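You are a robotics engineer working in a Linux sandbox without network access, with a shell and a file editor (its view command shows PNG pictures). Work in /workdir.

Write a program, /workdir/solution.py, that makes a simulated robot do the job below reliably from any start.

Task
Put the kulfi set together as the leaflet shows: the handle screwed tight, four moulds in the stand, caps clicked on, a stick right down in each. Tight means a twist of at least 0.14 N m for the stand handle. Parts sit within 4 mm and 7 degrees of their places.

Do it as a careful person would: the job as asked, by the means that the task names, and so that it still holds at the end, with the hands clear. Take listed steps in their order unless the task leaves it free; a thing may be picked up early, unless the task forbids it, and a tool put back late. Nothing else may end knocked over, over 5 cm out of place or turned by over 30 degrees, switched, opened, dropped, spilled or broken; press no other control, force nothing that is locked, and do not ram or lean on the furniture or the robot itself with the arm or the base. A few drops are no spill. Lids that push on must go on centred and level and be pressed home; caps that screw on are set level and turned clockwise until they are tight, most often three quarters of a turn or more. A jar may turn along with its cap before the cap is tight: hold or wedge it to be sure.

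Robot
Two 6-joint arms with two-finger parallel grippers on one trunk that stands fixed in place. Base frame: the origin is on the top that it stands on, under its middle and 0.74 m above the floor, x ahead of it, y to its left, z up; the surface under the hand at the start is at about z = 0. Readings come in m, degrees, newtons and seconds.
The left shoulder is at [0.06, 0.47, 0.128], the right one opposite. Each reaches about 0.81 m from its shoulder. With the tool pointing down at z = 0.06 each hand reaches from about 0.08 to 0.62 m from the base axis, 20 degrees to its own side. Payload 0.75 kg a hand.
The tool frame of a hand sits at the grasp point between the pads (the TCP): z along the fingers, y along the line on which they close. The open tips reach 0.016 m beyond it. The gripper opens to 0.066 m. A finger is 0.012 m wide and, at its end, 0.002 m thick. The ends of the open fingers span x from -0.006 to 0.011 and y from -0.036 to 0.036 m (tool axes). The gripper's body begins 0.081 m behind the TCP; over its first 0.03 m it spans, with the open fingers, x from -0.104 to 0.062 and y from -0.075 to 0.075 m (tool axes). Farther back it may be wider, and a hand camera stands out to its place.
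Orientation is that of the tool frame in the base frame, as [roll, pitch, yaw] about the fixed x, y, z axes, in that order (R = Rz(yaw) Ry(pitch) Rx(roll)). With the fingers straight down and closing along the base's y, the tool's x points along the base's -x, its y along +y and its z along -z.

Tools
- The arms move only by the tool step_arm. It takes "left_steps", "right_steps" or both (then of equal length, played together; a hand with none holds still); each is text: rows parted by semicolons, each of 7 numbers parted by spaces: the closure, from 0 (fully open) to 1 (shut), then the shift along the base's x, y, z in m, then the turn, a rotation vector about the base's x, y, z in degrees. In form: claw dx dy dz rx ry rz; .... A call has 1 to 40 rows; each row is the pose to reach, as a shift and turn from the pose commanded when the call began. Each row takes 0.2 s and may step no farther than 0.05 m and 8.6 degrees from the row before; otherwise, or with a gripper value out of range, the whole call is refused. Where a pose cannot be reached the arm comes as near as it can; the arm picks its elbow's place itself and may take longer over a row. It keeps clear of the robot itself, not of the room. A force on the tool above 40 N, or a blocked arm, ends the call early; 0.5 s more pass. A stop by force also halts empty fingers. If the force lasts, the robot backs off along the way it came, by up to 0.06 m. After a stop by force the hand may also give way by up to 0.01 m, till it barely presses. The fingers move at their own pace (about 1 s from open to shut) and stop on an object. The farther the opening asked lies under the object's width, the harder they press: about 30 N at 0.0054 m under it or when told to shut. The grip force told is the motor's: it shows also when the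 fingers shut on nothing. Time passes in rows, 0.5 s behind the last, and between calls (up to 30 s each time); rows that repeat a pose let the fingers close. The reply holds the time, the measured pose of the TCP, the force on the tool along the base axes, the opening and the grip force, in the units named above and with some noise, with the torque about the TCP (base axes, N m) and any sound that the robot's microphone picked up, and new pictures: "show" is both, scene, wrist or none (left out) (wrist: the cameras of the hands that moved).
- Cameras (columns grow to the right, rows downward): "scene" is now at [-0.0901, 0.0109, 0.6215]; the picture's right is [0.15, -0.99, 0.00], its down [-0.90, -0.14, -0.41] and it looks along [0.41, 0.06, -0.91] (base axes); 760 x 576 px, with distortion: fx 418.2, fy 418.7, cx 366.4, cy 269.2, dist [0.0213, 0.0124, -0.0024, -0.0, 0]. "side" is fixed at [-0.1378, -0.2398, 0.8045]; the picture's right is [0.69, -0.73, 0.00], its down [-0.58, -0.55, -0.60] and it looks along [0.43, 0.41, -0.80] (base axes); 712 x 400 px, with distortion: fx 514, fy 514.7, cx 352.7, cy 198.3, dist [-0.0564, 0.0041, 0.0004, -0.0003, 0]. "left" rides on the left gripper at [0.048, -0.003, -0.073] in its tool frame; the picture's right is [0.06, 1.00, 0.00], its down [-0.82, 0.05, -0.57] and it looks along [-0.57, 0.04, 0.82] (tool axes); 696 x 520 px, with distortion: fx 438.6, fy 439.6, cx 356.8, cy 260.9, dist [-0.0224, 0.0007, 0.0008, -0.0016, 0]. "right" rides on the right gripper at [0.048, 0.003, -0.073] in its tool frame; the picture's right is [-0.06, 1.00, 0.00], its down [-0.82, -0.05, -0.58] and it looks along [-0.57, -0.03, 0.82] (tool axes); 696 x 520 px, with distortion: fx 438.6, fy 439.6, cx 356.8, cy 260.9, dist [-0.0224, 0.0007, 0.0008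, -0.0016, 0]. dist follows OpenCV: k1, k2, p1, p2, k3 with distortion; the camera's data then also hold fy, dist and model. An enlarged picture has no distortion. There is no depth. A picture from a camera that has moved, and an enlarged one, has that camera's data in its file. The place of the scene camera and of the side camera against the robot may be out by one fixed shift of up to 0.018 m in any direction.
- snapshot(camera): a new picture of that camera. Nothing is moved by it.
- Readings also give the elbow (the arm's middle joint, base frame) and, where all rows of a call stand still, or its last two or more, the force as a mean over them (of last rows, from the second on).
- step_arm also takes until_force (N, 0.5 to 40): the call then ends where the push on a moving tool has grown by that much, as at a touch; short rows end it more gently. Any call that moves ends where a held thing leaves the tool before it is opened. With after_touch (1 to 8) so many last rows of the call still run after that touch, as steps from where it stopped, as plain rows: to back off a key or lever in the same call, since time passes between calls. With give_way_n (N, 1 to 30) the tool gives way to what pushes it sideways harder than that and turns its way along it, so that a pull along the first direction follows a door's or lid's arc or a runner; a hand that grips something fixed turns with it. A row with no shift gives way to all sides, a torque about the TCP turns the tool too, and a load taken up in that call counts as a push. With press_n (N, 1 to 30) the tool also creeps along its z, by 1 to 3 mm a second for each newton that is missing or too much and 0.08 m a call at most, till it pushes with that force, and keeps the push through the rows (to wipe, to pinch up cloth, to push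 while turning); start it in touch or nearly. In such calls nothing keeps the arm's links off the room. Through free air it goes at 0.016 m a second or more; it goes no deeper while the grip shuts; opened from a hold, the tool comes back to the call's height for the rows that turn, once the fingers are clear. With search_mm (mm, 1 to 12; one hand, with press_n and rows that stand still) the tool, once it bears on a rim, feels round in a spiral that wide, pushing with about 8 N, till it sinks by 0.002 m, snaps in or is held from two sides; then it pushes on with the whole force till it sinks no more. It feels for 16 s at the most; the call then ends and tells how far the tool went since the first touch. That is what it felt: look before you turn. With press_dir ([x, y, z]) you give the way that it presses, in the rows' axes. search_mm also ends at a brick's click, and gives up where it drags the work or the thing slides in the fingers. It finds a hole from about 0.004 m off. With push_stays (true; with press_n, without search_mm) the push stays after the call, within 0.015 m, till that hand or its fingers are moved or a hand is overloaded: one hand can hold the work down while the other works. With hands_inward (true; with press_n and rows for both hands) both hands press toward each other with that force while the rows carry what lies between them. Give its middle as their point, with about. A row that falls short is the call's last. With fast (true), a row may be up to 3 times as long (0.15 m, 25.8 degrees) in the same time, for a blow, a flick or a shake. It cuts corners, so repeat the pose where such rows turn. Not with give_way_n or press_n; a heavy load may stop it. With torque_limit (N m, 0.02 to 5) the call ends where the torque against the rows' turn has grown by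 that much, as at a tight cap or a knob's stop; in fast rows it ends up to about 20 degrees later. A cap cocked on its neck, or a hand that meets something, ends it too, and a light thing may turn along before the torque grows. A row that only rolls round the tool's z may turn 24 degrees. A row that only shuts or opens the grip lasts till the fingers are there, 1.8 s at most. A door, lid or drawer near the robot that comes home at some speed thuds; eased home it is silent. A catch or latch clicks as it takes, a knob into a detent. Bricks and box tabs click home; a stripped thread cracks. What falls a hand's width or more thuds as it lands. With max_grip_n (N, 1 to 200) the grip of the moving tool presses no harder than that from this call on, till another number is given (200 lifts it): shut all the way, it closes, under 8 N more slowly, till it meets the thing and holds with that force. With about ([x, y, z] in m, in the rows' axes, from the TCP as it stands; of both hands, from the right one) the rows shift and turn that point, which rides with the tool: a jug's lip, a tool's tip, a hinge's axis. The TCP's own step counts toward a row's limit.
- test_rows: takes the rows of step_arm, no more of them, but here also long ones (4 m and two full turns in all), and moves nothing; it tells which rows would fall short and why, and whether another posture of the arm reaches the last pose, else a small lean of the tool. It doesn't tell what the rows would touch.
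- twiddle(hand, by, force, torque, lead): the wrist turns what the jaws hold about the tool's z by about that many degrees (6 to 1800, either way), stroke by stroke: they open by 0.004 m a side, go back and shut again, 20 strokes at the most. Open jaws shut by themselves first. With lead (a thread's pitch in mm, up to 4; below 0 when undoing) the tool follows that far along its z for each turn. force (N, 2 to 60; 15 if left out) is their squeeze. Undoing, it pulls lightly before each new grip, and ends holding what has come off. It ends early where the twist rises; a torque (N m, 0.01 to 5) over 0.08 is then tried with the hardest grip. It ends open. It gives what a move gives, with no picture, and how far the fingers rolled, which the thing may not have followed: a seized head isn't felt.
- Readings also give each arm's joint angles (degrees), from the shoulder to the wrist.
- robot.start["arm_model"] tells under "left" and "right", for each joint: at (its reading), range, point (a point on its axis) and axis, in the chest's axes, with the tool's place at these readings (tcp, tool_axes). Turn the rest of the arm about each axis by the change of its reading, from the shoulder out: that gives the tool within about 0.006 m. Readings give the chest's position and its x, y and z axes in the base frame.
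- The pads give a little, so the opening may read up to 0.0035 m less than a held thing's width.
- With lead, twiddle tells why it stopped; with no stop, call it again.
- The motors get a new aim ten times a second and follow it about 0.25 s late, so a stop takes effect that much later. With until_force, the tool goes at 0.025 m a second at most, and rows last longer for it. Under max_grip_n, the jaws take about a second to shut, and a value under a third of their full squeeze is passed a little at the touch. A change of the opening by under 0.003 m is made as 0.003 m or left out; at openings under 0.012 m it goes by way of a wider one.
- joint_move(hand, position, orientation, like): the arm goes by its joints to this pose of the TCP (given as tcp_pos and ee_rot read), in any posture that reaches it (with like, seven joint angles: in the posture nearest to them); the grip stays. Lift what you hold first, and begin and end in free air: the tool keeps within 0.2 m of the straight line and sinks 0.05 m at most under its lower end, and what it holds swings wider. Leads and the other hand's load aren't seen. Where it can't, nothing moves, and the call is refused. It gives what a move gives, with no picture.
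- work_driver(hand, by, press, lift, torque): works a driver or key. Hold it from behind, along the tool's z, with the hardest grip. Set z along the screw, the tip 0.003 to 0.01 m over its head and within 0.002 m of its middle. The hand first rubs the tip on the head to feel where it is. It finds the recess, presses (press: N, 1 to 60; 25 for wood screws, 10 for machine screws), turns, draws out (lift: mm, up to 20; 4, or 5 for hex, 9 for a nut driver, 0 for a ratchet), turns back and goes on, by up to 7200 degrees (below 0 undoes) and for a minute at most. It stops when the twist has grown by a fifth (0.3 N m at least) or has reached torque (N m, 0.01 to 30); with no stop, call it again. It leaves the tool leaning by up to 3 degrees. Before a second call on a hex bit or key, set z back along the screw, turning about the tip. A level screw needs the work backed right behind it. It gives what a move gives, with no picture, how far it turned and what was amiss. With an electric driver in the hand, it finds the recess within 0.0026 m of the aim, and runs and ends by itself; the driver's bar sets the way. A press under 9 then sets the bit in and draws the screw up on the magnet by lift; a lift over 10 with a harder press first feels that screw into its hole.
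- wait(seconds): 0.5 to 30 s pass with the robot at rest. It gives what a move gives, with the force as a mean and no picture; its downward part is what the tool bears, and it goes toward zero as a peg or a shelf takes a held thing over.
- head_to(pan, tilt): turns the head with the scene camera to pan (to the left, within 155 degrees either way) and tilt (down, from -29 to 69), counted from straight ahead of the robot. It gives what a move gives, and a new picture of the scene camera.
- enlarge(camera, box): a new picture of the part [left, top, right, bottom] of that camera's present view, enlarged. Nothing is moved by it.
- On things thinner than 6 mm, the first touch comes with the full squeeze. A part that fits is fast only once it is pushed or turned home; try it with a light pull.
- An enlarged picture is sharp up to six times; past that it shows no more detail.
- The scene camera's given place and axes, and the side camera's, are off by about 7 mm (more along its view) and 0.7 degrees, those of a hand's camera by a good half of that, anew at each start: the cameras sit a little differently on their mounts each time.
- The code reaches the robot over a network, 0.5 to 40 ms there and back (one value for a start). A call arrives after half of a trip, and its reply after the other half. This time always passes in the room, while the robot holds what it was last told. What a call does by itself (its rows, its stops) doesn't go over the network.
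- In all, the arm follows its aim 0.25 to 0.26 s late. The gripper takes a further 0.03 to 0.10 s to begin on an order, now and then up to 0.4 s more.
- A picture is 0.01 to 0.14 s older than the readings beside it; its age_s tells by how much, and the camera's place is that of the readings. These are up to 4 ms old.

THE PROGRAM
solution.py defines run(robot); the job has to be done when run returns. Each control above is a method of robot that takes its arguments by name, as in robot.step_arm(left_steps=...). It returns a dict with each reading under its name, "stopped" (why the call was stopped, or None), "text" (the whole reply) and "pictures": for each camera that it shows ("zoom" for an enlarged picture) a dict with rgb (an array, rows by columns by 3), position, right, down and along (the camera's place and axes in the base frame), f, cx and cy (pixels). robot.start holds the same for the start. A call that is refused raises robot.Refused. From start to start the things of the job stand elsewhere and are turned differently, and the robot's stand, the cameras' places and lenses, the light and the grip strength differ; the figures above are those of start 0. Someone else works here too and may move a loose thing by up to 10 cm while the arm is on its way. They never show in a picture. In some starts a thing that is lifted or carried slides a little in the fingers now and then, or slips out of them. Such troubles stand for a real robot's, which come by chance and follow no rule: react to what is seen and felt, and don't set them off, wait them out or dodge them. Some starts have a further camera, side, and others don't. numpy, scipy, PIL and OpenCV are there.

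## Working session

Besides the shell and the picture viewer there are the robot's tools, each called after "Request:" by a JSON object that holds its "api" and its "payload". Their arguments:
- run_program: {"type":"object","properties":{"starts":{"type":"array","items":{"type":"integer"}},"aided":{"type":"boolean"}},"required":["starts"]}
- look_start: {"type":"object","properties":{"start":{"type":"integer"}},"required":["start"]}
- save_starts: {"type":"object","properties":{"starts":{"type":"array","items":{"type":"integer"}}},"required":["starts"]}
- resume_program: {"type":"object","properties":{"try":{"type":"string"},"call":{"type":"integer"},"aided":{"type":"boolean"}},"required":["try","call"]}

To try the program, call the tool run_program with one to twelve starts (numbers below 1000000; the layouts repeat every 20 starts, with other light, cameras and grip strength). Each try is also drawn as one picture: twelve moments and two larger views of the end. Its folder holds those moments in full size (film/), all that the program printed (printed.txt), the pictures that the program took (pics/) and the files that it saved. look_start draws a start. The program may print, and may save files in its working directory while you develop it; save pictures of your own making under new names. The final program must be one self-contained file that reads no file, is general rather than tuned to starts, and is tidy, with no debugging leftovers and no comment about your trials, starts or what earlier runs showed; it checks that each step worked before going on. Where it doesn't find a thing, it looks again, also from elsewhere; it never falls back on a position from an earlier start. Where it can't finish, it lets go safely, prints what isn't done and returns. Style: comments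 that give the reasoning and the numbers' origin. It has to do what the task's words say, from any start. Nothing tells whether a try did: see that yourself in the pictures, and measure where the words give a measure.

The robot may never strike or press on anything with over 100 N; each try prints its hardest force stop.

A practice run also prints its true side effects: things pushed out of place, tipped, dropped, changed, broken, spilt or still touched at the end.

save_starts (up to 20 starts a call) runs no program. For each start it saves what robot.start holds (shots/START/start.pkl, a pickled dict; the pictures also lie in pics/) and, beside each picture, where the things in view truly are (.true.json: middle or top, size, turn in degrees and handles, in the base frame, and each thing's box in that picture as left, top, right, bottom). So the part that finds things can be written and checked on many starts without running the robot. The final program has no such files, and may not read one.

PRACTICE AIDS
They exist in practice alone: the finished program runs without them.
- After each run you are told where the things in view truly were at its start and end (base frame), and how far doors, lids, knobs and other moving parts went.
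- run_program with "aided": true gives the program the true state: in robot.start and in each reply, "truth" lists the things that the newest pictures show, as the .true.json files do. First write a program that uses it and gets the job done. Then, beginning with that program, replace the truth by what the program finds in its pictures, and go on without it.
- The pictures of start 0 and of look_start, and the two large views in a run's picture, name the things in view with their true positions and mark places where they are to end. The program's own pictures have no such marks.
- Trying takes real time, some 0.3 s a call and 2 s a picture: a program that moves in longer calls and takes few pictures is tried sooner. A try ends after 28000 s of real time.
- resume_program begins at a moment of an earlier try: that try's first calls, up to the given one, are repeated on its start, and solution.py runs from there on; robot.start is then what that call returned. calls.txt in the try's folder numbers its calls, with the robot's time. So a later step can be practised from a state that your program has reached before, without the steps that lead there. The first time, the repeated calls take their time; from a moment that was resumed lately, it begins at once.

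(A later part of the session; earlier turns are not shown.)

```bash
cd /workdir; ls -la . src dev runs; cat src/p1_base.py
```

```text
.:
total 5608
drwxr-xr-x  8 agent agent    4096 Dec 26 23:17 .
drwxr-xr-x 22 root  root     4096 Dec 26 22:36 ..
drwxr-xr-x  3 agent agent    4096 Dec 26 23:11 dev
-rw-r--r--  1 agent agent  611331 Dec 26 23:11 m.png
-rw-r--r--  1 agent agent 2513672 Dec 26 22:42 m0.png
-rw-r--r--  1 agent agent 2570129 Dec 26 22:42 m1.png
-rw-r--r--  1 agent agent     680 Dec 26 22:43 mont.py
drwxr-xr-x  2 agent agent    4096 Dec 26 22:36 pics
drwxr-xr-x  8 agent agent    4096 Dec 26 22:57 runs
drwxr-xr-x 22 agent agent    4096 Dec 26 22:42 shots
-rw-r--r--  1 agent agent    2646 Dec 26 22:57 solution.py
drwxr-xr-x  2 agent agent    4096 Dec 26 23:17 src
drwxr-xr-x  3 agent agent    4096 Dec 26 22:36 start0

dev:
total 38792
drwxr-xr-x 3 agent agent     4096 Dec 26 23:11 .
drwxr-xr-x 8 agent agent     4096 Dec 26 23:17 ..
drwxr-xr-x 2 agent agent     4096 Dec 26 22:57 __pycache__
-rw-r--r-- 1 agent agent     1190 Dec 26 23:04 a1.py
-rw-r--r-- 1 agent agent     1514 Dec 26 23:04 a2.py
-rw-r--r-- 1 agent agent     1343 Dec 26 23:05 a3.py
-rw-r--r-- 1 agent agent     2236 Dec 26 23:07 a4.py
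-rw-r--r-- 1 agent agent     1874 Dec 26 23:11 a5.py
-rw-r--r-- 1 agent agent      929 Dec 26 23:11 a6.py
-rw-r--r-- 1 agent agent     1994 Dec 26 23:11 a7.py
-rw-r--r-- 1 agent agent     1781 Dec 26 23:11 a8.py
-rw-r--r-- 1 agent agent   541723 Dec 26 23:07 cal1.pkl
-rw-r--r-- 1 agent agent 39094139 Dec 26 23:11 fing.pkl
-rw-r--r-- 1 agent agent      576 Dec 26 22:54 g1.py
-rw-r--r-- 1 agent agent      942 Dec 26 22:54 g2.py
-rw-r--r-- 1 agent agent     2803 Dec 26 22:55 g3.py
-rw-r--r-- 1 agent agent     2527 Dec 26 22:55 g4.py
-rw-r--r-- 1 agent agent     2434 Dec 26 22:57 kin0.py
-rw-r--r-- 1 agent agent     2240 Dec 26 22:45 lib0.py
-rw-r--r-- 1 agent agent    10033 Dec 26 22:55 vis0.py

runs:
total 32
drwxr-xr-x 8 agent agent 4096 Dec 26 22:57 .
drwxr-xr-x 8 agent agent 4096 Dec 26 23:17 ..
drwxr-xr-x 4 agent agent 4096 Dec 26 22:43 002_start0
drwxr-xr-x 4 agent agent 4096 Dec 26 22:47 003_start0
drwxr-xr-x 4 agent agent 4096 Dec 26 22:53 004_start0
drwxr-xr-x 4 agent agent 4096 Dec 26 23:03 005_start33
drwxr-xr-x 4 agent agent 4096 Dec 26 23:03 005_start48
drwxr-xr-x 4 agent agent 4096 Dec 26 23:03 005_start8

src:
total 44
drwxr-xr-x 2 agent agent  4096 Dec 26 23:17 .
drwxr-xr-x 8 agent agent  4096 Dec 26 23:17 ..
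-rw-r--r-- 1 agent agent 17939 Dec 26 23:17 p1_base.py
-rw-r--r-- 1 agent agent 14097 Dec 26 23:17 p2_arm.py
"""Puts the kulfi set together: handle, four moulds, four caps, four sticks."""
import itertools

import cv2
import numpy as np
from scipy.optimize import least_squares
from scipy.spatial.transform import Rotation

MM = 1e-3
DEG = np.pi / 180
X, Y, Z = np.eye(3)


class Trouble(Exception):
    """A step did not work out: the scene has to be looked at afresh."""


# ---------------------------------------------------------------------------------------------
# Poses: 4 x 4 matrices; small differences between them as (shift, rotation vector), base axes
# ---------------------------------------------------------------------------------------------

def rot(vector):
    return cv2.Rodrigues(np.asarray(vector, float))[0]


def pose(R=None, p=(0, 0, 0)):
    T = np.eye(4)
    if R is not None:
        T[:3, :3] = R
    T[:3, 3] = p
    return T


def shift(p):
    return pose(None, p)


def spin(angle):
    return pose(rot(angle * Z))


def inv(T):
    return pose(T[:3, :3].T, -T[:3, :3].T @ T[:3, 3])


def place(T, points):
    return np.asarray(points) @ T[:3, :3].T + T[:3, 3]


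def nudge(T, step):
    return pose(rot(step[3:]) @ T[:3, :3], T[:3, 3] + step[:3])


def gap(A, B):
    """The step that nudges pose A onto pose B."""
    return np.r_[B[:3, 3] - A[:3, 3], Rotation.from_matrix(B[:3, :3] @ A[:3, :3].T).as_rotvec()]


def unit(v):
    return v / (np.linalg.norm(v, axis=-1, keepdims=True) + 1e-12)


def angle_between(a, b):
    return np.arccos(np.clip(unit(a) @ unit(b), -1, 1))


def swing(a, b):
    """The shortest rotation that takes direction a to direction b."""
    return rot(unit(np.cross(a, b)) * angle_between(a, b))


def heading_of(v):
    return np.arctan2(v[1], v[0])


def wrap(angle, period=2 * np.pi):
    return (angle + period / 2) % period - period / 2


def hand_axes(heading, tilt):
    """Fingers down but for a lean towards the heading; they close level, the camera is behind."""
    return rot(heading * Z) @ rot(-tilt * Y) @ np.diag([-1.0, 1.0, -1.0])


def belief(across, along, tilt, twist, R=np.eye(3)):
    """Information matrix of a pose that is known to these tolerances about the z axis of R."""
    axes = np.kron(np.eye(2), R)
    return axes @ np.diag(np.array([across, across, along, tilt, tilt, twist]) ** -2.0) @ axes.T


# ---------------------------------------------------------------------------------------------
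# Shapes
# ---------------------------------------------------------------------------------------------

RIM, SIDE = 1, 2    # a profile's corner shows as a circle; the band after it shows as an outline


class Turned:
    """A body made of solids of revolution, each (x, y, profile of (radius, height, flags)) in mm.

    `bulk` is a few cylinders (x, y, radius, bottom, top) round it, for keeping clear of it.
    """

    def __init__(self, solids, bulk):
        self.corners = np.array([(x, y, r, z) for x, y, row in solids for r, z, _ in row]) * MM
        self.flags = np.array([flag for _, _, row in solids for _, _, flag in row])
        ends = np.cumsum([len(row) for _, _, row in solids]) - 1
        self.bands = np.setdiff1d(np.arange(len(self.flags)), ends)
        self.bulk = np.array(bulk) * MM
        self.height = self.corners[:, 3].max()
        self.radius = (np.hypot(*self.corners[:, :2].T) + self.corners[:, 2]).max()
        self.middle = self.height / 2 * Z
        self.size = np.hypot(self.radius, self.height / 2)

    def edges(self, eye, step):
        """Points on the edges that show from the eye, and the edges' directions there."""
        points, tangents = [], []
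        for x, y, r, z in self.corners[self.flags & RIM > 0]:
            a = np.linspace(0, 2 * np.pi, max(10, int(2 * np.pi * r / step)), endpoint=False)
            points.append(np.c_[x + r * np.cos(a), y + r * np.sin(a), np.full(len(a), z)])
            tangents.append(np.c_[-np.sin(a), np.cos(a), np.zeros(len(a))])
        for i in np.flatnonzero(self.flags & SIDE):
            (x, y, r0, z0), (_, _, r1, z1) = self.corners[i:i + 2]
            to_eye = eye[:2] - (x, y)
            cosine = (r0 + (r1 - r0) / (z1 - z0) * (eye[2] - z0)) / (np.hypot(*to_eye) + 1e-9)
            if abs(cosine) >= 1:
                continue
            count = max(2, int(abs(z1 - z0) / step))
            for a in heading_of(to_eye) + np.arccos(cosine) * np.array([1, -1]):
                out = np.array([np.cos(a), np.sin(a), 0])
                line = (r1 - r0) * out + (z1 - z0) * Z
                points.append((x, y, z0) + r0 * out + np.outer(np.arange(0.5, count) / count, line))
                tangents.append(np.tile(unit(line), (count, 1)))
        points, tangents = np.concatenate(points), np.concatenate(tangents)
        shown = ~self.hides(eye, points)
        return points[shown], tangents[shown]

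    def hides(self, eye, points):
        """Whether the ray from the eye meets one of the body's cones or flats before the point."""
        rays = unit(points - eye)
        reach = np.linalg.norm(points - eye, axis=1)[:, None] - 0.4 * MM
        dx, dy, dz = rays.T[:, :, None]
        x, y, r0, z0 = self.corners[self.bands].T
        r1, z1 = self.corners[self.bands + 1, 2:].T
        ox, oy, flat = eye[0] - x, eye[1] - y, z0 == z1
        with np.errstate(all='ignore'):
            t = (z0 - eye[2]) / dz
            r = np.hypot(ox + t * dx, oy + t * dy)
            hit = flat & ((r - r0) * (r - r1) <= 0) & (t > 0) & (t < reach)
            slope = (r1 - r0) / (z1 - z0)
            r = r0 + slope * (eye[2] - z0)
            a = dx ** 2 + dy ** 2 - (slope * dz) ** 2
            b = ox * dx + oy * dy - r * slope * dz
            root = np.sqrt(b ** 2 - a * (ox ** 2 + oy ** 2 - r ** 2))
            for t in ((-b - root) / a, (-b + root) / a):
                z = eye[2] + t * dz
                hit |= ~flat & ((z - z0) * (z - z1) <= 0) & (t > 0) & (t < reach)
        return hit.any(axis=1)


class Wires:
    """A body known only by some straight edges, each a pair of points in mm."""

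    def __init__(self, lines):
        self.lines = np.array(lines, float) * MM
        self.middle = self.lines.mean(axis=(0, 1))
        self.size = np.linalg.norm(self.lines - self.middle, axis=2).max()

    def edges(self, eye, step):
        points, tangents = [], []
        for a, b in self.lines:
            count = max(4, int(np.linalg.norm(b - a) / step))
            points.append(a + np.outer(np.arange(1, count) / count, b - a))
            tangents.append(np.tile(unit(b - a), (count - 1, 1)))
        return np.concatenate(points), np.concatenate(tangents)


# The parts' sizes, in mm, were measured by fitting these profiles to close pictures from many
# sides. Each part's z is its axis, pointing up once it is in its place, from z = 0 at its foot.
RINGS = [(51 * np.cos(a), 51 * np.sin(a)) for a in np.array([45, 135, 225, 315]) * DEG]
STAND = Turned(
    [(0, 0, [(75.7, 0, RIM), (75.7, 4, RIM), (9, 4, RIM | SIDE), (9, 50, 0), (13, 50, 0),
             (13, 54, RIM), (3, 54, SIDE), (3, 62, 0), (2, 63, RIM), (0, 63, 0)])]
    + [(x, y, [(18.1, 50, RIM), (22.3, 50, RIM), (22.3, 53.4, 0), (22, 54, RIM), (19.1, 54, RIM),
               (18.1, 53.2, 0), (18.1, 50, 0)]) for x, y in RINGS]
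    + [(x, y, [(17.6, 4, RIM), (17.6, 9, RIM), (15.8, 9, RIM), (12.8, 6, 0), (12.8, 4, RIM)])
       for x, y in RINGS],
    [(0, 0, 76, 0, 9), (0, 0, 13, 0, 54), (0, 0, 3, 54, 63)]
    + [(x, y, 22.3, 50, 54) for x, y in RINGS])
HANDLE = Turned(
    [(0, 0, [(0, 0, 0), (9.5, 0, RIM | SIDE), (9.5, 11.6, RIM), (5, 16.2, RIM | SIDE), (5, 100, 0),
             (13.7, 103, RIM | SIDE), (13.7, 119, 0), (12.1, 121, RIM), (0, 121, 0)])],
    [(0, 0, 9.5, 0, 16), (0, 0, 5, 16, 100), (0, 0, 14, 100, 121)])
MOULD = Turned(
    [(0, 0, [(0, 0, 0), (11, 0, RIM | SIDE), (20, 74, SIDE), (20, 88, RIM), (19, 88, RIM),
             (19, 74, 0), (10, 1, 0), (0, 1, 0)])],
    [(0, 0, 14, 0, 24), (0, 0, 17, 24, 49), (0, 0, 20, 49, 88)])
CAP = Turned(
    [(0, 0, [(0, 11, 0), (21, 11, 0), (21, 0, 0), (23.8, 0, RIM | SIDE), (23.8, 12.9, 0),
             (22.9, 14, RIM), (7.7, 14, RIM | SIDE), (7.7, 22, RIM), (5.4, 22, RIM), (3.3, 15, 0),
             (3.3, 11, 0)])],
    [(0, 0, 24, 0, 14), (0, 0, 8, 14, 22)])
STICK = Turned(
    [(0, 0, [(0, 0, 0), (1.7, 0, RIM), (2.5, 1.5, SIDE), (2.5, 133.5, 0), (1.7, 135, RIM),
             (0, 135, 0)])],
    [(0, 0, 2.5, 0, 135)])
SHAPES = {'stand': STAND, 'handle': HANDLE, 'mould': MOULD, 'cap': CAP, 'stick': STICK}


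def finger_corners(opening):
    """Corners of both fingers in the tool's frame, in mm: per finger its tip, waist and root.

    The tip and the waist were fitted to the hand cameras' pictures at several openings.
    """
    levels = [(15, -0.6, 9.3, 0, 1.4), (-25, -15.1, 17.3, 4, 19.3), (-50, -23, 23, 4, 24)]
    return np.array([[(x, side * (opening / 2 / MM - 0.4 + y), z) for z, x0, x1, y0, y1 in levels
                      for x in (x0, x1) for y in (y0, y1)] for side in (1, -1)])


def finger_edges(opening):
    """The fingers' outline as their own camera sees it."""
    return Wires([(f[a], f[b]) for f in finger_corners(opening) for a, b in [(3, 7), (0, 4), (0, 2)]])


class Part:
    """One thing of the set: where it is, and whether a hand holds it or it is in its place."""

    def __init__(self, kind, T):
        self.kind, self.shape, self.T = kind, SHAPES[kind], T
        self.arm = None         # the arm that holds it
        self.in_hand = None     # its pose in that arm's tool frame
        self.seat = None        # its pose on the stand, once it is there

    def centre(self):
        return place(self.T, self.shape.middle)


# ---------------------------------------------------------------------------------------------
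# Seeing: a shape's edges are drawn into a picture and slid onto the edges found there
# ---------------------------------------------------------------------------------------------

class View:
    """A picture without its distortion, and the pose T of the camera that took it."""

    def __init__(self, picture, T=None):
        self.f = np.array([picture['f'], picture.get('fy', picture['f'])])
        self.c = np.array([picture['cx'], picture['cy']])
        self.size = np.array(picture['rgb'].shape[1::-1])
        rgb = picture['rgb']
        if 'dist' in picture:
            K = np.array([[self.f[0], 0, self.c[0]], [0, self.f[1], self.c[1]], [0, 0, 1]])
            maps = cv2.initUndistortRectifyMap(K, np.array(picture['dist'], float), None, K,
                                               tuple(map(int, self.size)), cv2.CV_32FC1)
            rgb = cv2.remap(rgb, *maps, cv2.INTER_CUBIC, borderMode=cv2.BORDER_REPLICATE)
        self.rgb = cv2.GaussianBlur(rgb.astype(np.float32), (0, 0), 0.6)
        self.T = camera_pose(picture) if T is None else T
        self.masked = np.zeros(rgb.shape[:2], np.uint8)
        self.maps = {}

    def pixels(self, points):
        local = place(inv(self.T), points)
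        return local[..., :2] / np.maximum(local[..., 2:], 5 * MM) * self.f + self.c

    def rays(self, pixels):
        flat = (np.asarray(pixels) - self.c) / self.f
        return np.concatenate([flat, np.ones_like(flat[..., :1])], axis=-1) @ self.T[:3, :3].T

    def on_level(self, pixels, height):
        rays = self.rays(pixels)
        return self.T[:3, 3] + rays * (height - self.T[2, 3]) / rays[..., 2:]

    def pixel_size(self, point):
        return np.linalg.norm(point - self.T[:3, 3]) / self.f[0]

    def inside(self, pixels, border=4):
        return ((pixels > border) & (pixels < self.size - 1 - border)).all(axis=-1)

    def mask(self, points, margin):
        """Leaves out what lies behind the convex body with these corners."""
        hull = cv2.convexHull(np.clip(self.pixels(points), -8000, 8000).astype(np.int32))
        cv2.fillConvexPoly(self.masked, hull, 1)
        cv2.polylines(self.masked, [hull], True, 1, 2 * margin + 1)

    def outline(self, shape, T, others=(), spacing=4):
        """The shape's edge points that this picture shows, their pixels and the edges' normals."""
        eye = self.T[:3, 3]
        step = spacing * self.pixel_size(place(T, shape.middle))
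        points, tangents = shape.edges(place(inv(T), eye), step)
        points, tangents = place(T, points), tangents @ T[:3, :3].T
        pixels = self.pixels(points)
        keep = self.inside(pixels)
        keep[keep] = self.masked[pixels[keep, 1].astype(int), pixels[keep, 0].astype(int)] == 0
        rays = unit(points - eye)
        for part in others:
            near = keep & (np.linalg.norm(np.cross(rays, part.centre() - eye), axis=1) < part.shape.size)
            if near.any():
                local = inv(part.T)
                keep[near] = ~part.shape.hides(place(local, eye), place(local, points[near]))
        along = unit(self.pixels(points[keep] + 0.1 * MM * tangents[keep]) - pixels[keep])
        return points[keep], pixels[keep], along[:, ::-1] * (1, -1)

    def match(self, pixels, normals, blur):
        """How far along each normal the picture's edge lies, and how sure that is (0 to 1).

        All edges within a few `blur` pixels get a vote, so none has to be chosen too early.
        """
        reach = max(3, 2.5 * blur) + 2
        offsets = np.arange(-reach, reach + 0.1, 0.5)
        profile = 0
        for aside in (-1.5, 0, 1.5):
            at = (pixels + aside * normals[:, ::-1] * (1, -1))[:, None] + offsets[:, None] * normals[:, None]
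            profile += cv2.remap(self.rgb, at.astype(np.float32), None, cv2.INTER_LINEAR,
                                 borderMode=cv2.BORDER_REPLICATE) / 3
        slope = np.linalg.norm(profile[:, 2:] - profile[:, :-2], axis=2)
        a, b, c = slope[:, :-2], slope[:, 1:-1], slope[:, 2:]
        peak = (b > a) & (b >= c)
        where = offsets[2:-2] + 0.25 * peak * (a - c) / np.minimum(a - 2 * b + c, -1e-6)
        # A slope of 8 grey levels a pixel counts half: the grain stays well under that.
        votes = peak * b ** 2 / (b ** 2 + 8 ** 2) * np.exp(-0.5 * (where / blur) ** 2)
        total = votes.sum(axis=1)
        return (votes * where).sum(axis=1) / (total + 1e-9), total / (total + 0.2)

    def edge_maps(self, shrink):
        """For eight directions, how much edge of that direction each pixel has over its surround."""
        if shrink not in self.maps:
            small = cv2.resize(self.rgb, None, fx=1 / shrink, fy=1 / shrink, interpolation=cv2.INTER_AREA)
            gx, gy = (cv2.Sobel(small, cv2.CV_32F, *order, scale=0.25) for order in ((1, 0), (0, 1)))
            xx, xy, yy = (gx * gx).sum(axis=2), (gx * gy).sum(axis=2), (gy * gy).sum(axis=2)
            self.maps[shrink] = []
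            for a in np.arange(8) * np.pi / 8:
                share = np.cos(a) ** 2 * xx + np.sin(2 * a) * xy + np.sin(a) ** 2 * yy
                edge = (share / (xx + yy + 1e-6)) ** 4 * (xx + yy) / (xx + yy + 15 ** 2)
                edge = cv2.GaussianBlur(edge.astype(np.float32), (0, 0), 1)
                self.maps[shrink].append(edge - cv2.GaussianBlur(edge, (0, 0), 6))
        return self.maps[shrink]


def camera_pose(picture):
    axes = np.array([picture['right'], picture['down'], picture['along']], float).T
    return pose(Rotation.from_matrix(axes).as_matrix(), picture['position'])


def search(view, shape, guesses, reach, others=(), level=True, shrink=2):
    """Slides each guessed pose up to `reach` pixels over the picture; (merit, pose), best first.

    A slid pose keeps its height if `level`, else it swings round the camera.
    """
    k = int(reach / shrink) + 1
    maps = [np.pad(edge, k + 1) for edge in view.edge_maps(shrink)]
    found = []
    for T in guesses:
        _, pixels, normals = view.outline(shape, T, others, spacing=4 * shrink)
        if len(pixels) < 10:
            continue
        directions = np.round(np.arctan2(normals[:, 1], normals[:, 0]) * 8 / np.pi).astype(int) % 8
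        total = np.zeros((2 * k + 1, 2 * k + 1), np.float32)
        for (u, v), d in zip(np.round((pixels + 0.5) / shrink + 0.5).astype(int), directions):
            total += maps[d][v:v + 2 * k + 1, u:u + 2 * k + 1]
        slide = (np.array(np.unravel_index(total.argmax(), total.shape)[::-1]) - k) * shrink
        middle, eye = place(T, shape.middle), view.T[:3, 3]
        pixel = view.pixels(middle) + slide
        if level:
            move = shift(view.on_level(pixel, middle[2]) - middle)
        else:
            move = shift(eye) @ pose(swing(middle - eye, view.rays(pixel))) @ shift(-eye)
        found.append((total.max() / len(pixels), move @ T))
    return sorted(found, key=lambda item: -item[0])


def fit(views, shape, T, trust, expected=None, others=(), blurs=(4, 3, 2, 1.5, 1, 1)):
    """Pulls pose T onto the pictures' edges; returns it and the share of its edges that was found.

    `trust` is the information matrix that holds it to the expected pose (T itself if not given).
    """
    expected = T if expected is None else expected
    share = 0
    for blur in np.repeat(blurs, 2):
        H, g, weights = trust.copy(), trust @ gap(T, expected), []
        for view in views:
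            points, pixels, normals = view.outline(shape, T, others)
            if len(points) < 5:
                continue
            miss, weight = view.match(pixels, normals, blur)
            local = place(inv(view.T), points)
            slant = -(normals * local[:, :2]).sum(axis=1) / local[:, 2]
            push = view.f[0] / local[:, 2:] * np.c_[normals, slant] @ view.T[:3, :3].T
            J = np.c_[push, np.cross(points - T[:3, 3], push)]
            weights.append(weight)
            weight = weight / (2 * blur) ** 2       # neighbouring points err together
            H += J.T @ (J * weight[:, None])
            g += J.T @ (weight * miss)
        if sum(map(len, weights)) < 15:
            return T, 0.0
        T, share = nudge(T, np.linalg.solve(H, g)), np.concatenate(weights).mean()
    return T, share
```

```bash
cd /workdir; cat src/p2_arm.py; cat dev/lib0.py; cat solution.py
```

```text
# ---------------------------------------------------------------------------------------------
# An arm: where its tool truly is, and how to bring it somewhere in spite of its soft joints
# ---------------------------------------------------------------------------------------------

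OPEN = 0.066
JOINTS = [0, 1, 3, 4, 5, 6]     # the third of the seven readings belongs to no joint
# Measured from commands and readings: a joint rests up to STICTION short of its command, and
# droops by DROOP for each N m of the arm's weight. STIFFNESS is its torque per radian of that.
STICTION = np.array([0.30, 0.67, 0.52, 0.15, 0.15, 0.31]) * DEG
DROOP = np.array([0, 0.18, 0.15, 0.4, 0.4, 0.3]) * DEG
STIFFNESS = np.array([50, 290, 260, 45, 60, 11.5])
# What calibration finds, and how large each is likely to be: joint offsets, bending per N m,
# shifts of the shoulder and of the fingers, and the camera's shift and turn on its mount.
OFFSETS, BENDING, BASE, TOOL, MOUNT = slice(0, 6), slice(6, 12), slice(12, 15), slice(15, 18), slice(18, 24)
ERROR_SIZES = np.r_[np.array([0.7, 1, 1, 2.5, 2.5, 2.5]) * DEG, np.array([0.01, 0.1, 0.2, 0.4, 0.2, 0.2]) * DEG,
                    np.full(6, 1 * MM), np.full(3, 4 * MM), np.full(3, 0.3 * DEG)]
# Balls (x, y, z, radius; mm, tool frame) that cover the hand behind its fingers: the rail, the
# small camera, the large camera housing opposite it, the motor and the wrist.
HAND_BALLS = np.array(
    [(x, y, -84, 14) for x in (-11, 11) for y in range(-63, 64, 18)]
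    + [(52, 0, -79, 13), (35, 0, -86, 8), (-80, 0, -108, 28), (-45, 0, -118, 16), (0, 0, -115, 30),
       (0, 0, -160, 36), (0, 0, -200, 42)]) * MM


def turns(axis, angles):
    """Rotation matrices about a coordinate axis (0, 1 or 2), for any array of angles."""
    R = np.zeros(np.shape(angles) + (3, 3))
    i, j = (axis + 1) % 3, (axis + 2) % 3
    R[..., axis, axis] = 1
    R[..., i, i] = R[..., j, j] = np.cos(angles)
    R[..., j, i] = np.sin(angles)
    R[..., i, j] = -np.sin(angles)
    return R


class Arm:
    """Joint values q are the motors' readings; poses T are the tool's true ones unless 'read'."""

    def __init__(self, link, side):
        self.link, self.side = link, side
        start = link.robot.start
        model = start['arm_model'][side]
        points = np.array(model['point'])[JOINTS]
        self.sign = model['axis'][0][2]         # the two arms are mirror images
        self.shoulder = points[1] + start['chest position']
        upper = points[2] - points[1]
        self.lengths = np.linalg.norm([upper, points[4] - points[2], model['tcp'] - points[4]], axis=1)
        self.crook = np.arccos(upper[2] / self.lengths[0]) - model['at'][1] * DEG
        self.low, self.high = np.array(model['range'])[JOINTS].T * DEG
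        # Stay off the stops, the stretched elbow and the straight wrist, where the arm loses a motion.
        self.low = np.maximum(self.low + 8 * DEG, [-np.pi, -np.pi, self.crook + 16 * DEG, -np.pi, 14 * DEG, -np.pi])
        self.high = self.high - np.array([8, 8, 18, 8, 8, 8]) * DEG
        self.given_mount = inv(self.read_pose()) @ camera_pose(start['pictures'][side])
        self.errors = np.zeros(len(ERROR_SIZES))
        self.slack = np.zeros(6)    # how far each command leads its joint, droop aside
        self.closure = 1 - self.opening() / OPEN
        self.held = None

    # -- readings

    def read_pose(self):
        R = Rotation.from_euler('xyz', self.link.reading[self.side + '_ee_rot'], degrees=True)
        return pose(R.as_matrix(), self.link.reading[self.side + '_tcp_pos'])

    def joints(self):
        """The joints' readings, refined by the tool's place, which is told more finely."""
        q = np.array(self.link.reading[self.side + '_joint angles'])[JOINTS] * DEG
        weights = np.repeat([1 / (0.1 * MM), 1 / (0.05 * DEG)], 3)
        J = self.jacobian(q) * weights[:, None]
        miss = gap(self.chain(q)[0], self.read_pose()) * weights
        return q + np.linalg.solve(J.T @ J + np.eye(6) / (0.04 * DEG) ** 2, J.T @ miss)

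    def opening(self):
        return self.link.reading[self.side + '_gripper_width']

    def force(self):
        return np.array(self.link.reading[self.side + '_contact_force'])

    # -- kinematics

    def chain(self, q):
        """The tool's pose as read, the joints' axes and a point on each; q may be many rows."""
        q = np.moveaxis(q, -1, 0)
        waist = turns(2, self.sign * q[0])
        elbow = self.shoulder + self.lengths[0] * (waist @ turns(1, q[1] + self.crook))[..., 2]
        forearm = waist @ turns(1, q[1] + q[2] - np.pi / 2)
        wrist = elbow + self.lengths[1] * forearm[..., 0]
        rolled = forearm @ turns(0, self.sign * q[3])
        hand = rolled @ turns(1, q[4]) @ turns(0, self.sign * q[5]) @ turns(1, np.pi / 2)
        T = np.zeros(q.shape[1:] + (4, 4))
        T[..., :3, :3], T[..., :3, 3], T[..., 3, 3] = hand, wrist + self.lengths[2] * hand[..., 2], 1
        axes = [self.sign * waist[..., 2], waist[..., 1], waist[..., 1], self.sign * forearm[..., 0],
                rolled[..., 1], self.sign * hand[..., 2]]
        shoulder = self.shoulder + 0 * elbow
        return T, np.stack(axes, -2), np.stack([shoulder, shoulder, elbow, wrist, wrist, wrist], -2)

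    def jacobian(self, q):
        T, axes, points = self.chain(q)
        return np.r_[np.cross(axes, T[:3, 3] - points).T, axes.T]

    def weight_torques(self, q):
        """Gravity's torque on each joint, from the usual link masses (kg) of this kind of arm."""
        T, axes, points = self.chain(q)
        shoulder, elbow, wrist = np.moveaxis(points[..., 1:4, :], -2, 0)
        masses = [(1, 0.79, 0.13 * shoulder + 0.87 * elbow), (2, 0.73, 0.38 * elbow + 0.62 * wrist),
                  (5, 0.70, T[..., :3, 3] + T[..., :3, :3] @ [-0.02, 0, -0.1])]
        return sum((np.arange(6) <= last) * -9.81 * mass
                   * np.cross(axes, centre[..., None, :] - points)[..., 2] for last, mass, centre in masses)

    def true_chain(self, q, errors=None):
        e = self.errors if errors is None else errors
        T, _, points = self.chain(q + e[OFFSETS] + e[BENDING] * self.weight_torques(q))
        return shift(e[BASE]) @ T @ shift(e[TOOL]), points + e[BASE]

    def tool(self, q=None):
        return self.true_chain(self.joints() if q is None else q)[0]

    def mount(self, errors=None):
        return nudge(self.given_mount, (self.errors if errors is None else errors)[MOUNT])

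    def solve(self, T):
        """The readings at which the tool truly has pose T, or None if that is out of easy reach."""
        T = shift(-self.errors[BASE]) @ T @ shift(-self.errors[TOOL])
        upper, fore, hand = self.lengths
        wrist = T[:3, 3] - hand * T[:3, 2] - self.shoulder
        cosine = (wrist @ wrist - upper ** 2 - fore ** 2) / (2 * upper * fore)
        if abs(cosine) > 1:
            return None
        bend, heading = np.arccos(cosine), heading_of(wrist)
        lean = angle_between(wrist, Z) - np.arctan2(fore * np.sin(bend), upper + fore * cosine)
        forearm = turns(2, heading) @ turns(1, lean + bend - np.pi / 2)
        M = forearm.T @ T[:3, :3] @ turns(1, -np.pi / 2)
        q = np.array([self.sign * heading, lean - self.crook, bend + self.crook,
                      self.sign * np.arctan2(M[1, 0], -M[2, 0]), np.arccos(np.clip(M[0, 0], -1, 1)),
                      self.sign * np.arctan2(M[0, 1], M[0, 2])]) - self.errors[OFFSETS]
        if (q < self.low).any() or (q > self.high).any():
            return None
        return q - self.errors[BENDING] * self.weight_torques(q)

    def solve_line(self, A, B, count):
        """Joint values along the straight way from pose A to pose B, or None."""
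        step = gap(A, B)
        path = [self.solve(nudge(A, step * t)) for t in np.linspace(0, 1, count + 1)]
        if any(q is None for q in path) or np.abs(np.diff(path, axis=0)).max() > 60 * DEG:
            return None

    def balls(self, path, opening):
        """Balls that cover fingers, hand and arm along a path: centres (rows, balls, 3) and radii."""
        T, points = self.true_chain(np.atleast_2d(path))
        corners = finger_corners(opening).reshape(2, 3, 4, 3) * MM
        fingers = np.concatenate([(a + t * (b - a)).reshape(-1, 3) for a, b, ts in (
            (corners[:, 0], corners[:, 1], (0, 0.17, 0.35, 0.55, 0.78)),
            (corners[:, 1], corners[:, 2], (0, 0.4, 0.8, 1.3, 1.7))) for t in ts])
        local = np.r_[fingers, HAND_BALLS[:, :3]]
        hand = np.einsum('nij,mj->nmi', T[:, :3, :3], local) + T[:, None, :3, 3]
        t = np.linspace(0.2, 1, 6)[:, None]
        limbs = [points[:, None, a] * (1 - t) + points[:, None, a + 1] * t for a in (1, 2)]
        radii = np.r_[np.zeros(len(fingers)), HAND_BALLS[:, 3], np.full(2 * len(t), 45 * MM)]
        return np.concatenate([hand] + limbs, axis=1), radii

    # -- motion

    def send(self, goals, leads, **options):
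        """Runs the joints through `goals`, each command leading its goal by the `leads` row."""
        here = self.joints()
        goals, leads = np.r_[[here], goals], np.r_[[self.slack], leads]
        aims = self.chain(goals + leads - DROOP * self.weight_torques(goals))[0]
        rows = [aims[0]]
        for T in aims[1:]:
            last, step = rows[-1], gap(rows[-1], T)
            count = int(max(np.linalg.norm(step[:3]) / 0.048, np.linalg.norm(step[3:]) / (8.3 * DEG))) + 1
            rows += [nudge(last, step * (i + 1) / count) for i in range(count)]
        for first in range(0, len(rows) - 1, 40):
            steps = [gap(rows[first], T) / np.repeat([1, DEG], 3) for T in rows[first + 1:first + 41]]
            text = ';'.join(' '.join(f'{value:.6f}' for value in (self.closure, *step)) for step in steps)
            reply = self.link.call('step_arm', **{self.side + '_steps': text}, **options)
            if reply['stopped']:
                self.slack = np.zeros(6)
                return reply
        # A joint that has travelled trails by its stiction; one that stuck keeps what it was sent.
        now = self.joints()
        slack = leads[-1] + goals[-1] - now
        travelled = np.abs(np.diff(goals, axis=0)).sum(axis=0) > 5 * DEG
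        self.slack = np.where(travelled, np.clip(slack, -STICTION, STICTION), slack)
        return reply

    def follow(self, path, **options):
        """Runs along joint values, with each command led on by most of its joint's stiction."""
        leads, lead, anchor = [], self.slack.copy(), self.joints()
        for q in path:
            moved = np.abs(q - anchor) > 0.03 * DEG
            way = np.sign(q - anchor)
            ahead = np.clip(way * lead, 0.85 * STICTION, 1.15 * STICTION)
            lead, anchor = np.where(moved, way * ahead, lead), np.where(moved, q, anchor)
            leads.append(lead)
        reply = self.send(np.array(path), np.array(leads), **options)
        if reply['stopped'] and 'until_force' not in options:
            raise Trouble(f'the {self.side} arm was stopped: {reply["stopped"]}')
        return reply

    def travel(self, corners, speed=0.16):
        """Goes through joint values in straight joint moves that start and end gently."""
        path = []
        for a, b in zip([self.joints()] + list(corners), corners):
            T = self.tool(a + np.outer(np.linspace(0, 1, 9), b - a))
            steps = np.array([gap(A, B) for A, B in zip(T, T[1:])])
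            rows = 8 * max(np.linalg.norm(steps[:, :3], axis=1).max() / (0.2 * speed),
                           np.linalg.norm(steps[:, 3:], axis=1).max() / (7 * DEG))
            t = np.linspace(0, 1, int(1.15 * rows) + 3)[1:]
            path += list(a + np.outer(t - 0.15 * np.sin(2 * np.pi * t) / (2 * np.pi), b - a))
        self.follow(path)

    def glide(self, T, speed=0.05, **options):
        """Moves the tool straight to pose T."""
        start = self.tool()
        step = gap(start, T)
        count = int(max(np.linalg.norm(step[:3]) / (0.2 * speed), np.linalg.norm(step[3:]) / (6 * DEG))) + 2
        path = [self.solve(nudge(start, step * t)) for t in np.linspace(0, 1, count + 1)[1:]]
        if any(q is None for q in path):
            raise Trouble(f'the {self.side} arm cannot go straight to {T[:3, 3].round(3)}')
        return self.follow(path, **options)

    def settle(self, T, point=np.zeros(3), within=0.5 * MM):
        """Creeps up on pose T until `point`, given in the tool's frame, is where it should be."""
        for _ in range(6):
            now = self.tool()
            miss = np.linalg.norm(place(T, point) - place(now, point))
            if miss < within and np.linalg.norm(gap(now, T)[3:]) < 0.4 * DEG:
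                break
            q = self.solve(T)
            if q is None:
                raise Trouble(f'the {self.side} arm cannot reach {T[:3, 3].round(3)}')
            self.follow([q, q])

    def jaws(self, opening, **options):
        """Sets the fingers; an opening of 0 grips with the full force."""
        self.closure = float(np.clip(1 - opening / OPEN, 0, 1))
        text = ';'.join([f'{self.closure:.4f} 0 0 0 0 0 0'] * 3)
        return self.link.call('step_arm', **{self.side + '_steps': text}, **options)

    def look(self):
        """A picture from this hand's camera, with its own fingers left out."""
        picture = self.link.call('snapshot', camera=self.side)['pictures'][self.side]
        tool = self.tool()
        view = View(picture, tool @ self.mount())
        for finger in finger_corners(self.opening()):
            view.mask(place(tool, finger * MM), 6)
        return view


class Link:
    """The robot's controls, with the latest readings kept at hand."""

    def __init__(self, robot):
        self.robot, self.reading = robot, robot.start

    def call(self, control, **arguments):
        try:
            reply = getattr(self.robot, control)(**arguments)
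        except self.robot.Refused as refusal:
            raise Trouble(f'{control} was refused: {refusal}') from refusal
        if 'left_tcp_pos' in reply:
            self.reading = reply
        return reply
import numpy as np, pickle
from scipy.spatial.transform import Rotation as Rot
R0 = np.diag([-1.0, 1, -1])
def rz(a): return Rot.from_euler('z', a, degrees=True).as_matrix()
def ry(a): return Rot.from_euler('y', a, degrees=True).as_matrix()
def rx(a): return Rot.from_euler('x', a, degrees=True).as_matrix()
def down(yaw, tilt=0): return rz(yaw) @ ry(-tilt) @ R0
class B:
    def __init__(s, robot):
        s.robot = robot; s.r = robot.start; s.log = []; s.g = {'left': 0, 'right': 0}
    def call(s, name, tag='', **k):
        r = getattr(s.robot, name)(**k)
        if 'left_tcp_pos' in r: s.r = r
        s.log.append((tag, name, k, {a: b for a, b in r.items()}))
        return r
    def pose(s, h):
        return np.array(s.r[h + '_tcp_pos']), Rot.from_euler('xyz', s.r[h + '_ee_rot'], degrees=True).as_matrix()
    def rows(s, g, d, w, v=0.03, a=7, hold=0):
        n = max(1, int(np.ceil(max(np.linalg.norm(d) / v, np.linalg.norm(w) / a))))
        out = [[g, *(d * (i + 1) / n), *(w * (i + 1) / n)] for i in range(n)]
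        out += [out[-1]] * hold
        return ';'.join(' '.join(f'{x:.5f}' for x in r) for r in out)
    def move(s, h, p, R=None, g=None, v=0.03, hold=0, tag='', **k):
        p0, R_ = s.pose(h)
        if g is not None: s.g[h] = g
        w = np.zeros(3) if R is None else Rot.from_matrix(R @ R_.T).as_rotvec(degrees=True)
        return s.call('step_arm', tag, **{h + '_steps': s.rows(s.g[h], np.array(p) - p0, w, v, hold=hold)}, **k)
    def snap(s, cam, tag=''):
        r = s.call('snapshot', tag, camera=cam); s.log[-1][3]['state'] = {a: b for a, b in s.r.items() if a != 'pictures'}
        return r['pictures'][cam]
    def zoom(s, cam, p, P, r, tag=''):
        d = np.array(P) - p['position']; z = d @ p['along']
        u = p['cx'] + p['f'] * (d @ p['right']) / z; v = p['cy'] + p['f'] * (d @ p['down']) / z
        k = p['f'] * r / z; H, W = p['rgb'].shape[:2]
        r = s.call('enlarge', tag, camera=cam, box=[int(max(0, u - k)), int(max(0, v - k)), int(min(W, u + k)), int(min(H, v + k))])
        s.log[-1][3]['state'] = {a: b for a, b in s.r.items() if a != 'pictures'}
        return r['pictures']['zoom']
    def save(s):
        pickle.dump((s.robot.start, s.log), open('log.pkl', 'wb'))
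import sys; sys.path.insert(0, '/workdir/dev')
from lib0 import *
from kin0 import *
def run(robot):
    b = B(robot); rng = np.random.default_rng(1)
    S = np.array([t['centre'] for t in robot.start['truth'] if t['name'] == 'kulfi stand'][0])
    K = {h: Kin(h) for h in ('left', 'right')}
    cmd = {h: poseof(robot.start, h) for h in K}
    def go(h, q, hold=0, tag='', **k):
        p0, R0_ = cmd[h]; q0 = K[h].ik(p0, R0_)
        for n in range(1, 200):
            P = [K[h].fk(q0 + (q - q0) * i / n) for i in range(n + 1)]
            if all(np.linalg.norm(a[0] - c[0]) < .035 and Rot.from_matrix(a[1] @ c[1].T).magnitude() < .14 for a, c in zip(P, P[1:])): break
        P = P[1:] + [P[-1]] * hold
        while P:
            p0, R0_ = cmd[h]; part, P = P[:20], P[20:]
            rows = ';'.join('0 ' + ' '.join(f'{x:.6f}' for x in [*(p - p0), *Rot.from_matrix(R @ R0_.T).as_rotvec(degrees=True)]) for p, R in part)
            r = b.call('step_arm', tag if not P else '', **{h + '_steps': rows}, **(k if not P else {})); cmd[h] = part[-1]
            b.log[-1][3]['cmd'] = dict(cmd)
            if r['stopped']: print(r['stopped'])
    park = {h: K[h].ik(np.array([.3, -.45 * K[h].sg, .3]), down(0)) for h in K}
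    for h in K: go(h, park[h])
    for h in K:
        az = np.degrees(np.arctan2(*(S - K[h].sh)[1::-1])); T = []
        while len(T) < 22:
            tilt = rng.uniform(0, 40); R = rz(az + rng.uniform(-50, 50)) @ ry(-tilt) @ rz(rng.uniform(-120, 120)) @ R0
            look = R @ [-.45, 0, .893]
            if look[2] > -.45: continue
            p = S - look * rng.uniform(.16, .26) - R @ [.048, 0, -.073]
            q = K[h].ik(p, R)
            if q is None or q[2] < .45 or (q < K[h].lo + .2).any() or (q > K[h].hi - .2).any() or q[4] < .3: continue
            w = p - .2 * R[:, 2]
            if p[2] < .12 or (p[1] < -.08 and p[2] < .17) or min(p[0], w[0]) < .16 or max(p[0], w[0]) > S[0] + .09: continue
            T.append(q)
        T.sort(key=lambda q: q[5])
        go(h, K[h].ik(np.array([.25, -.1 * K[h].sg, .24]), down(az)))
        for q in T: go(h, q, hold=1, tag='stand', show='wrist')
        R = down(az, 15); p = S + rz(az) @ [-.07, 0, .11]
        go(h, K[h].ik(p, R), hold=1)
        for i in range(50):
            d = rng.normal(size=3) * rng.choice([.0007, .002, .005])
            go(h, K[h].ik(p + d, R), hold=rng.integers(0, 4), tag='small', **({'show': 'wrist'} if i % 4 == 0 else {}))
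            if i % 5 == 0: b.call('wait', 'wait', seconds=2); b.log[-1][3]['cmd'] = dict(cmd)
        go(h, K[h].ik(np.array([.25, -.1 * K[h].sg, .24]), down(az)))
        go(h, park[h])
    b.save()
```

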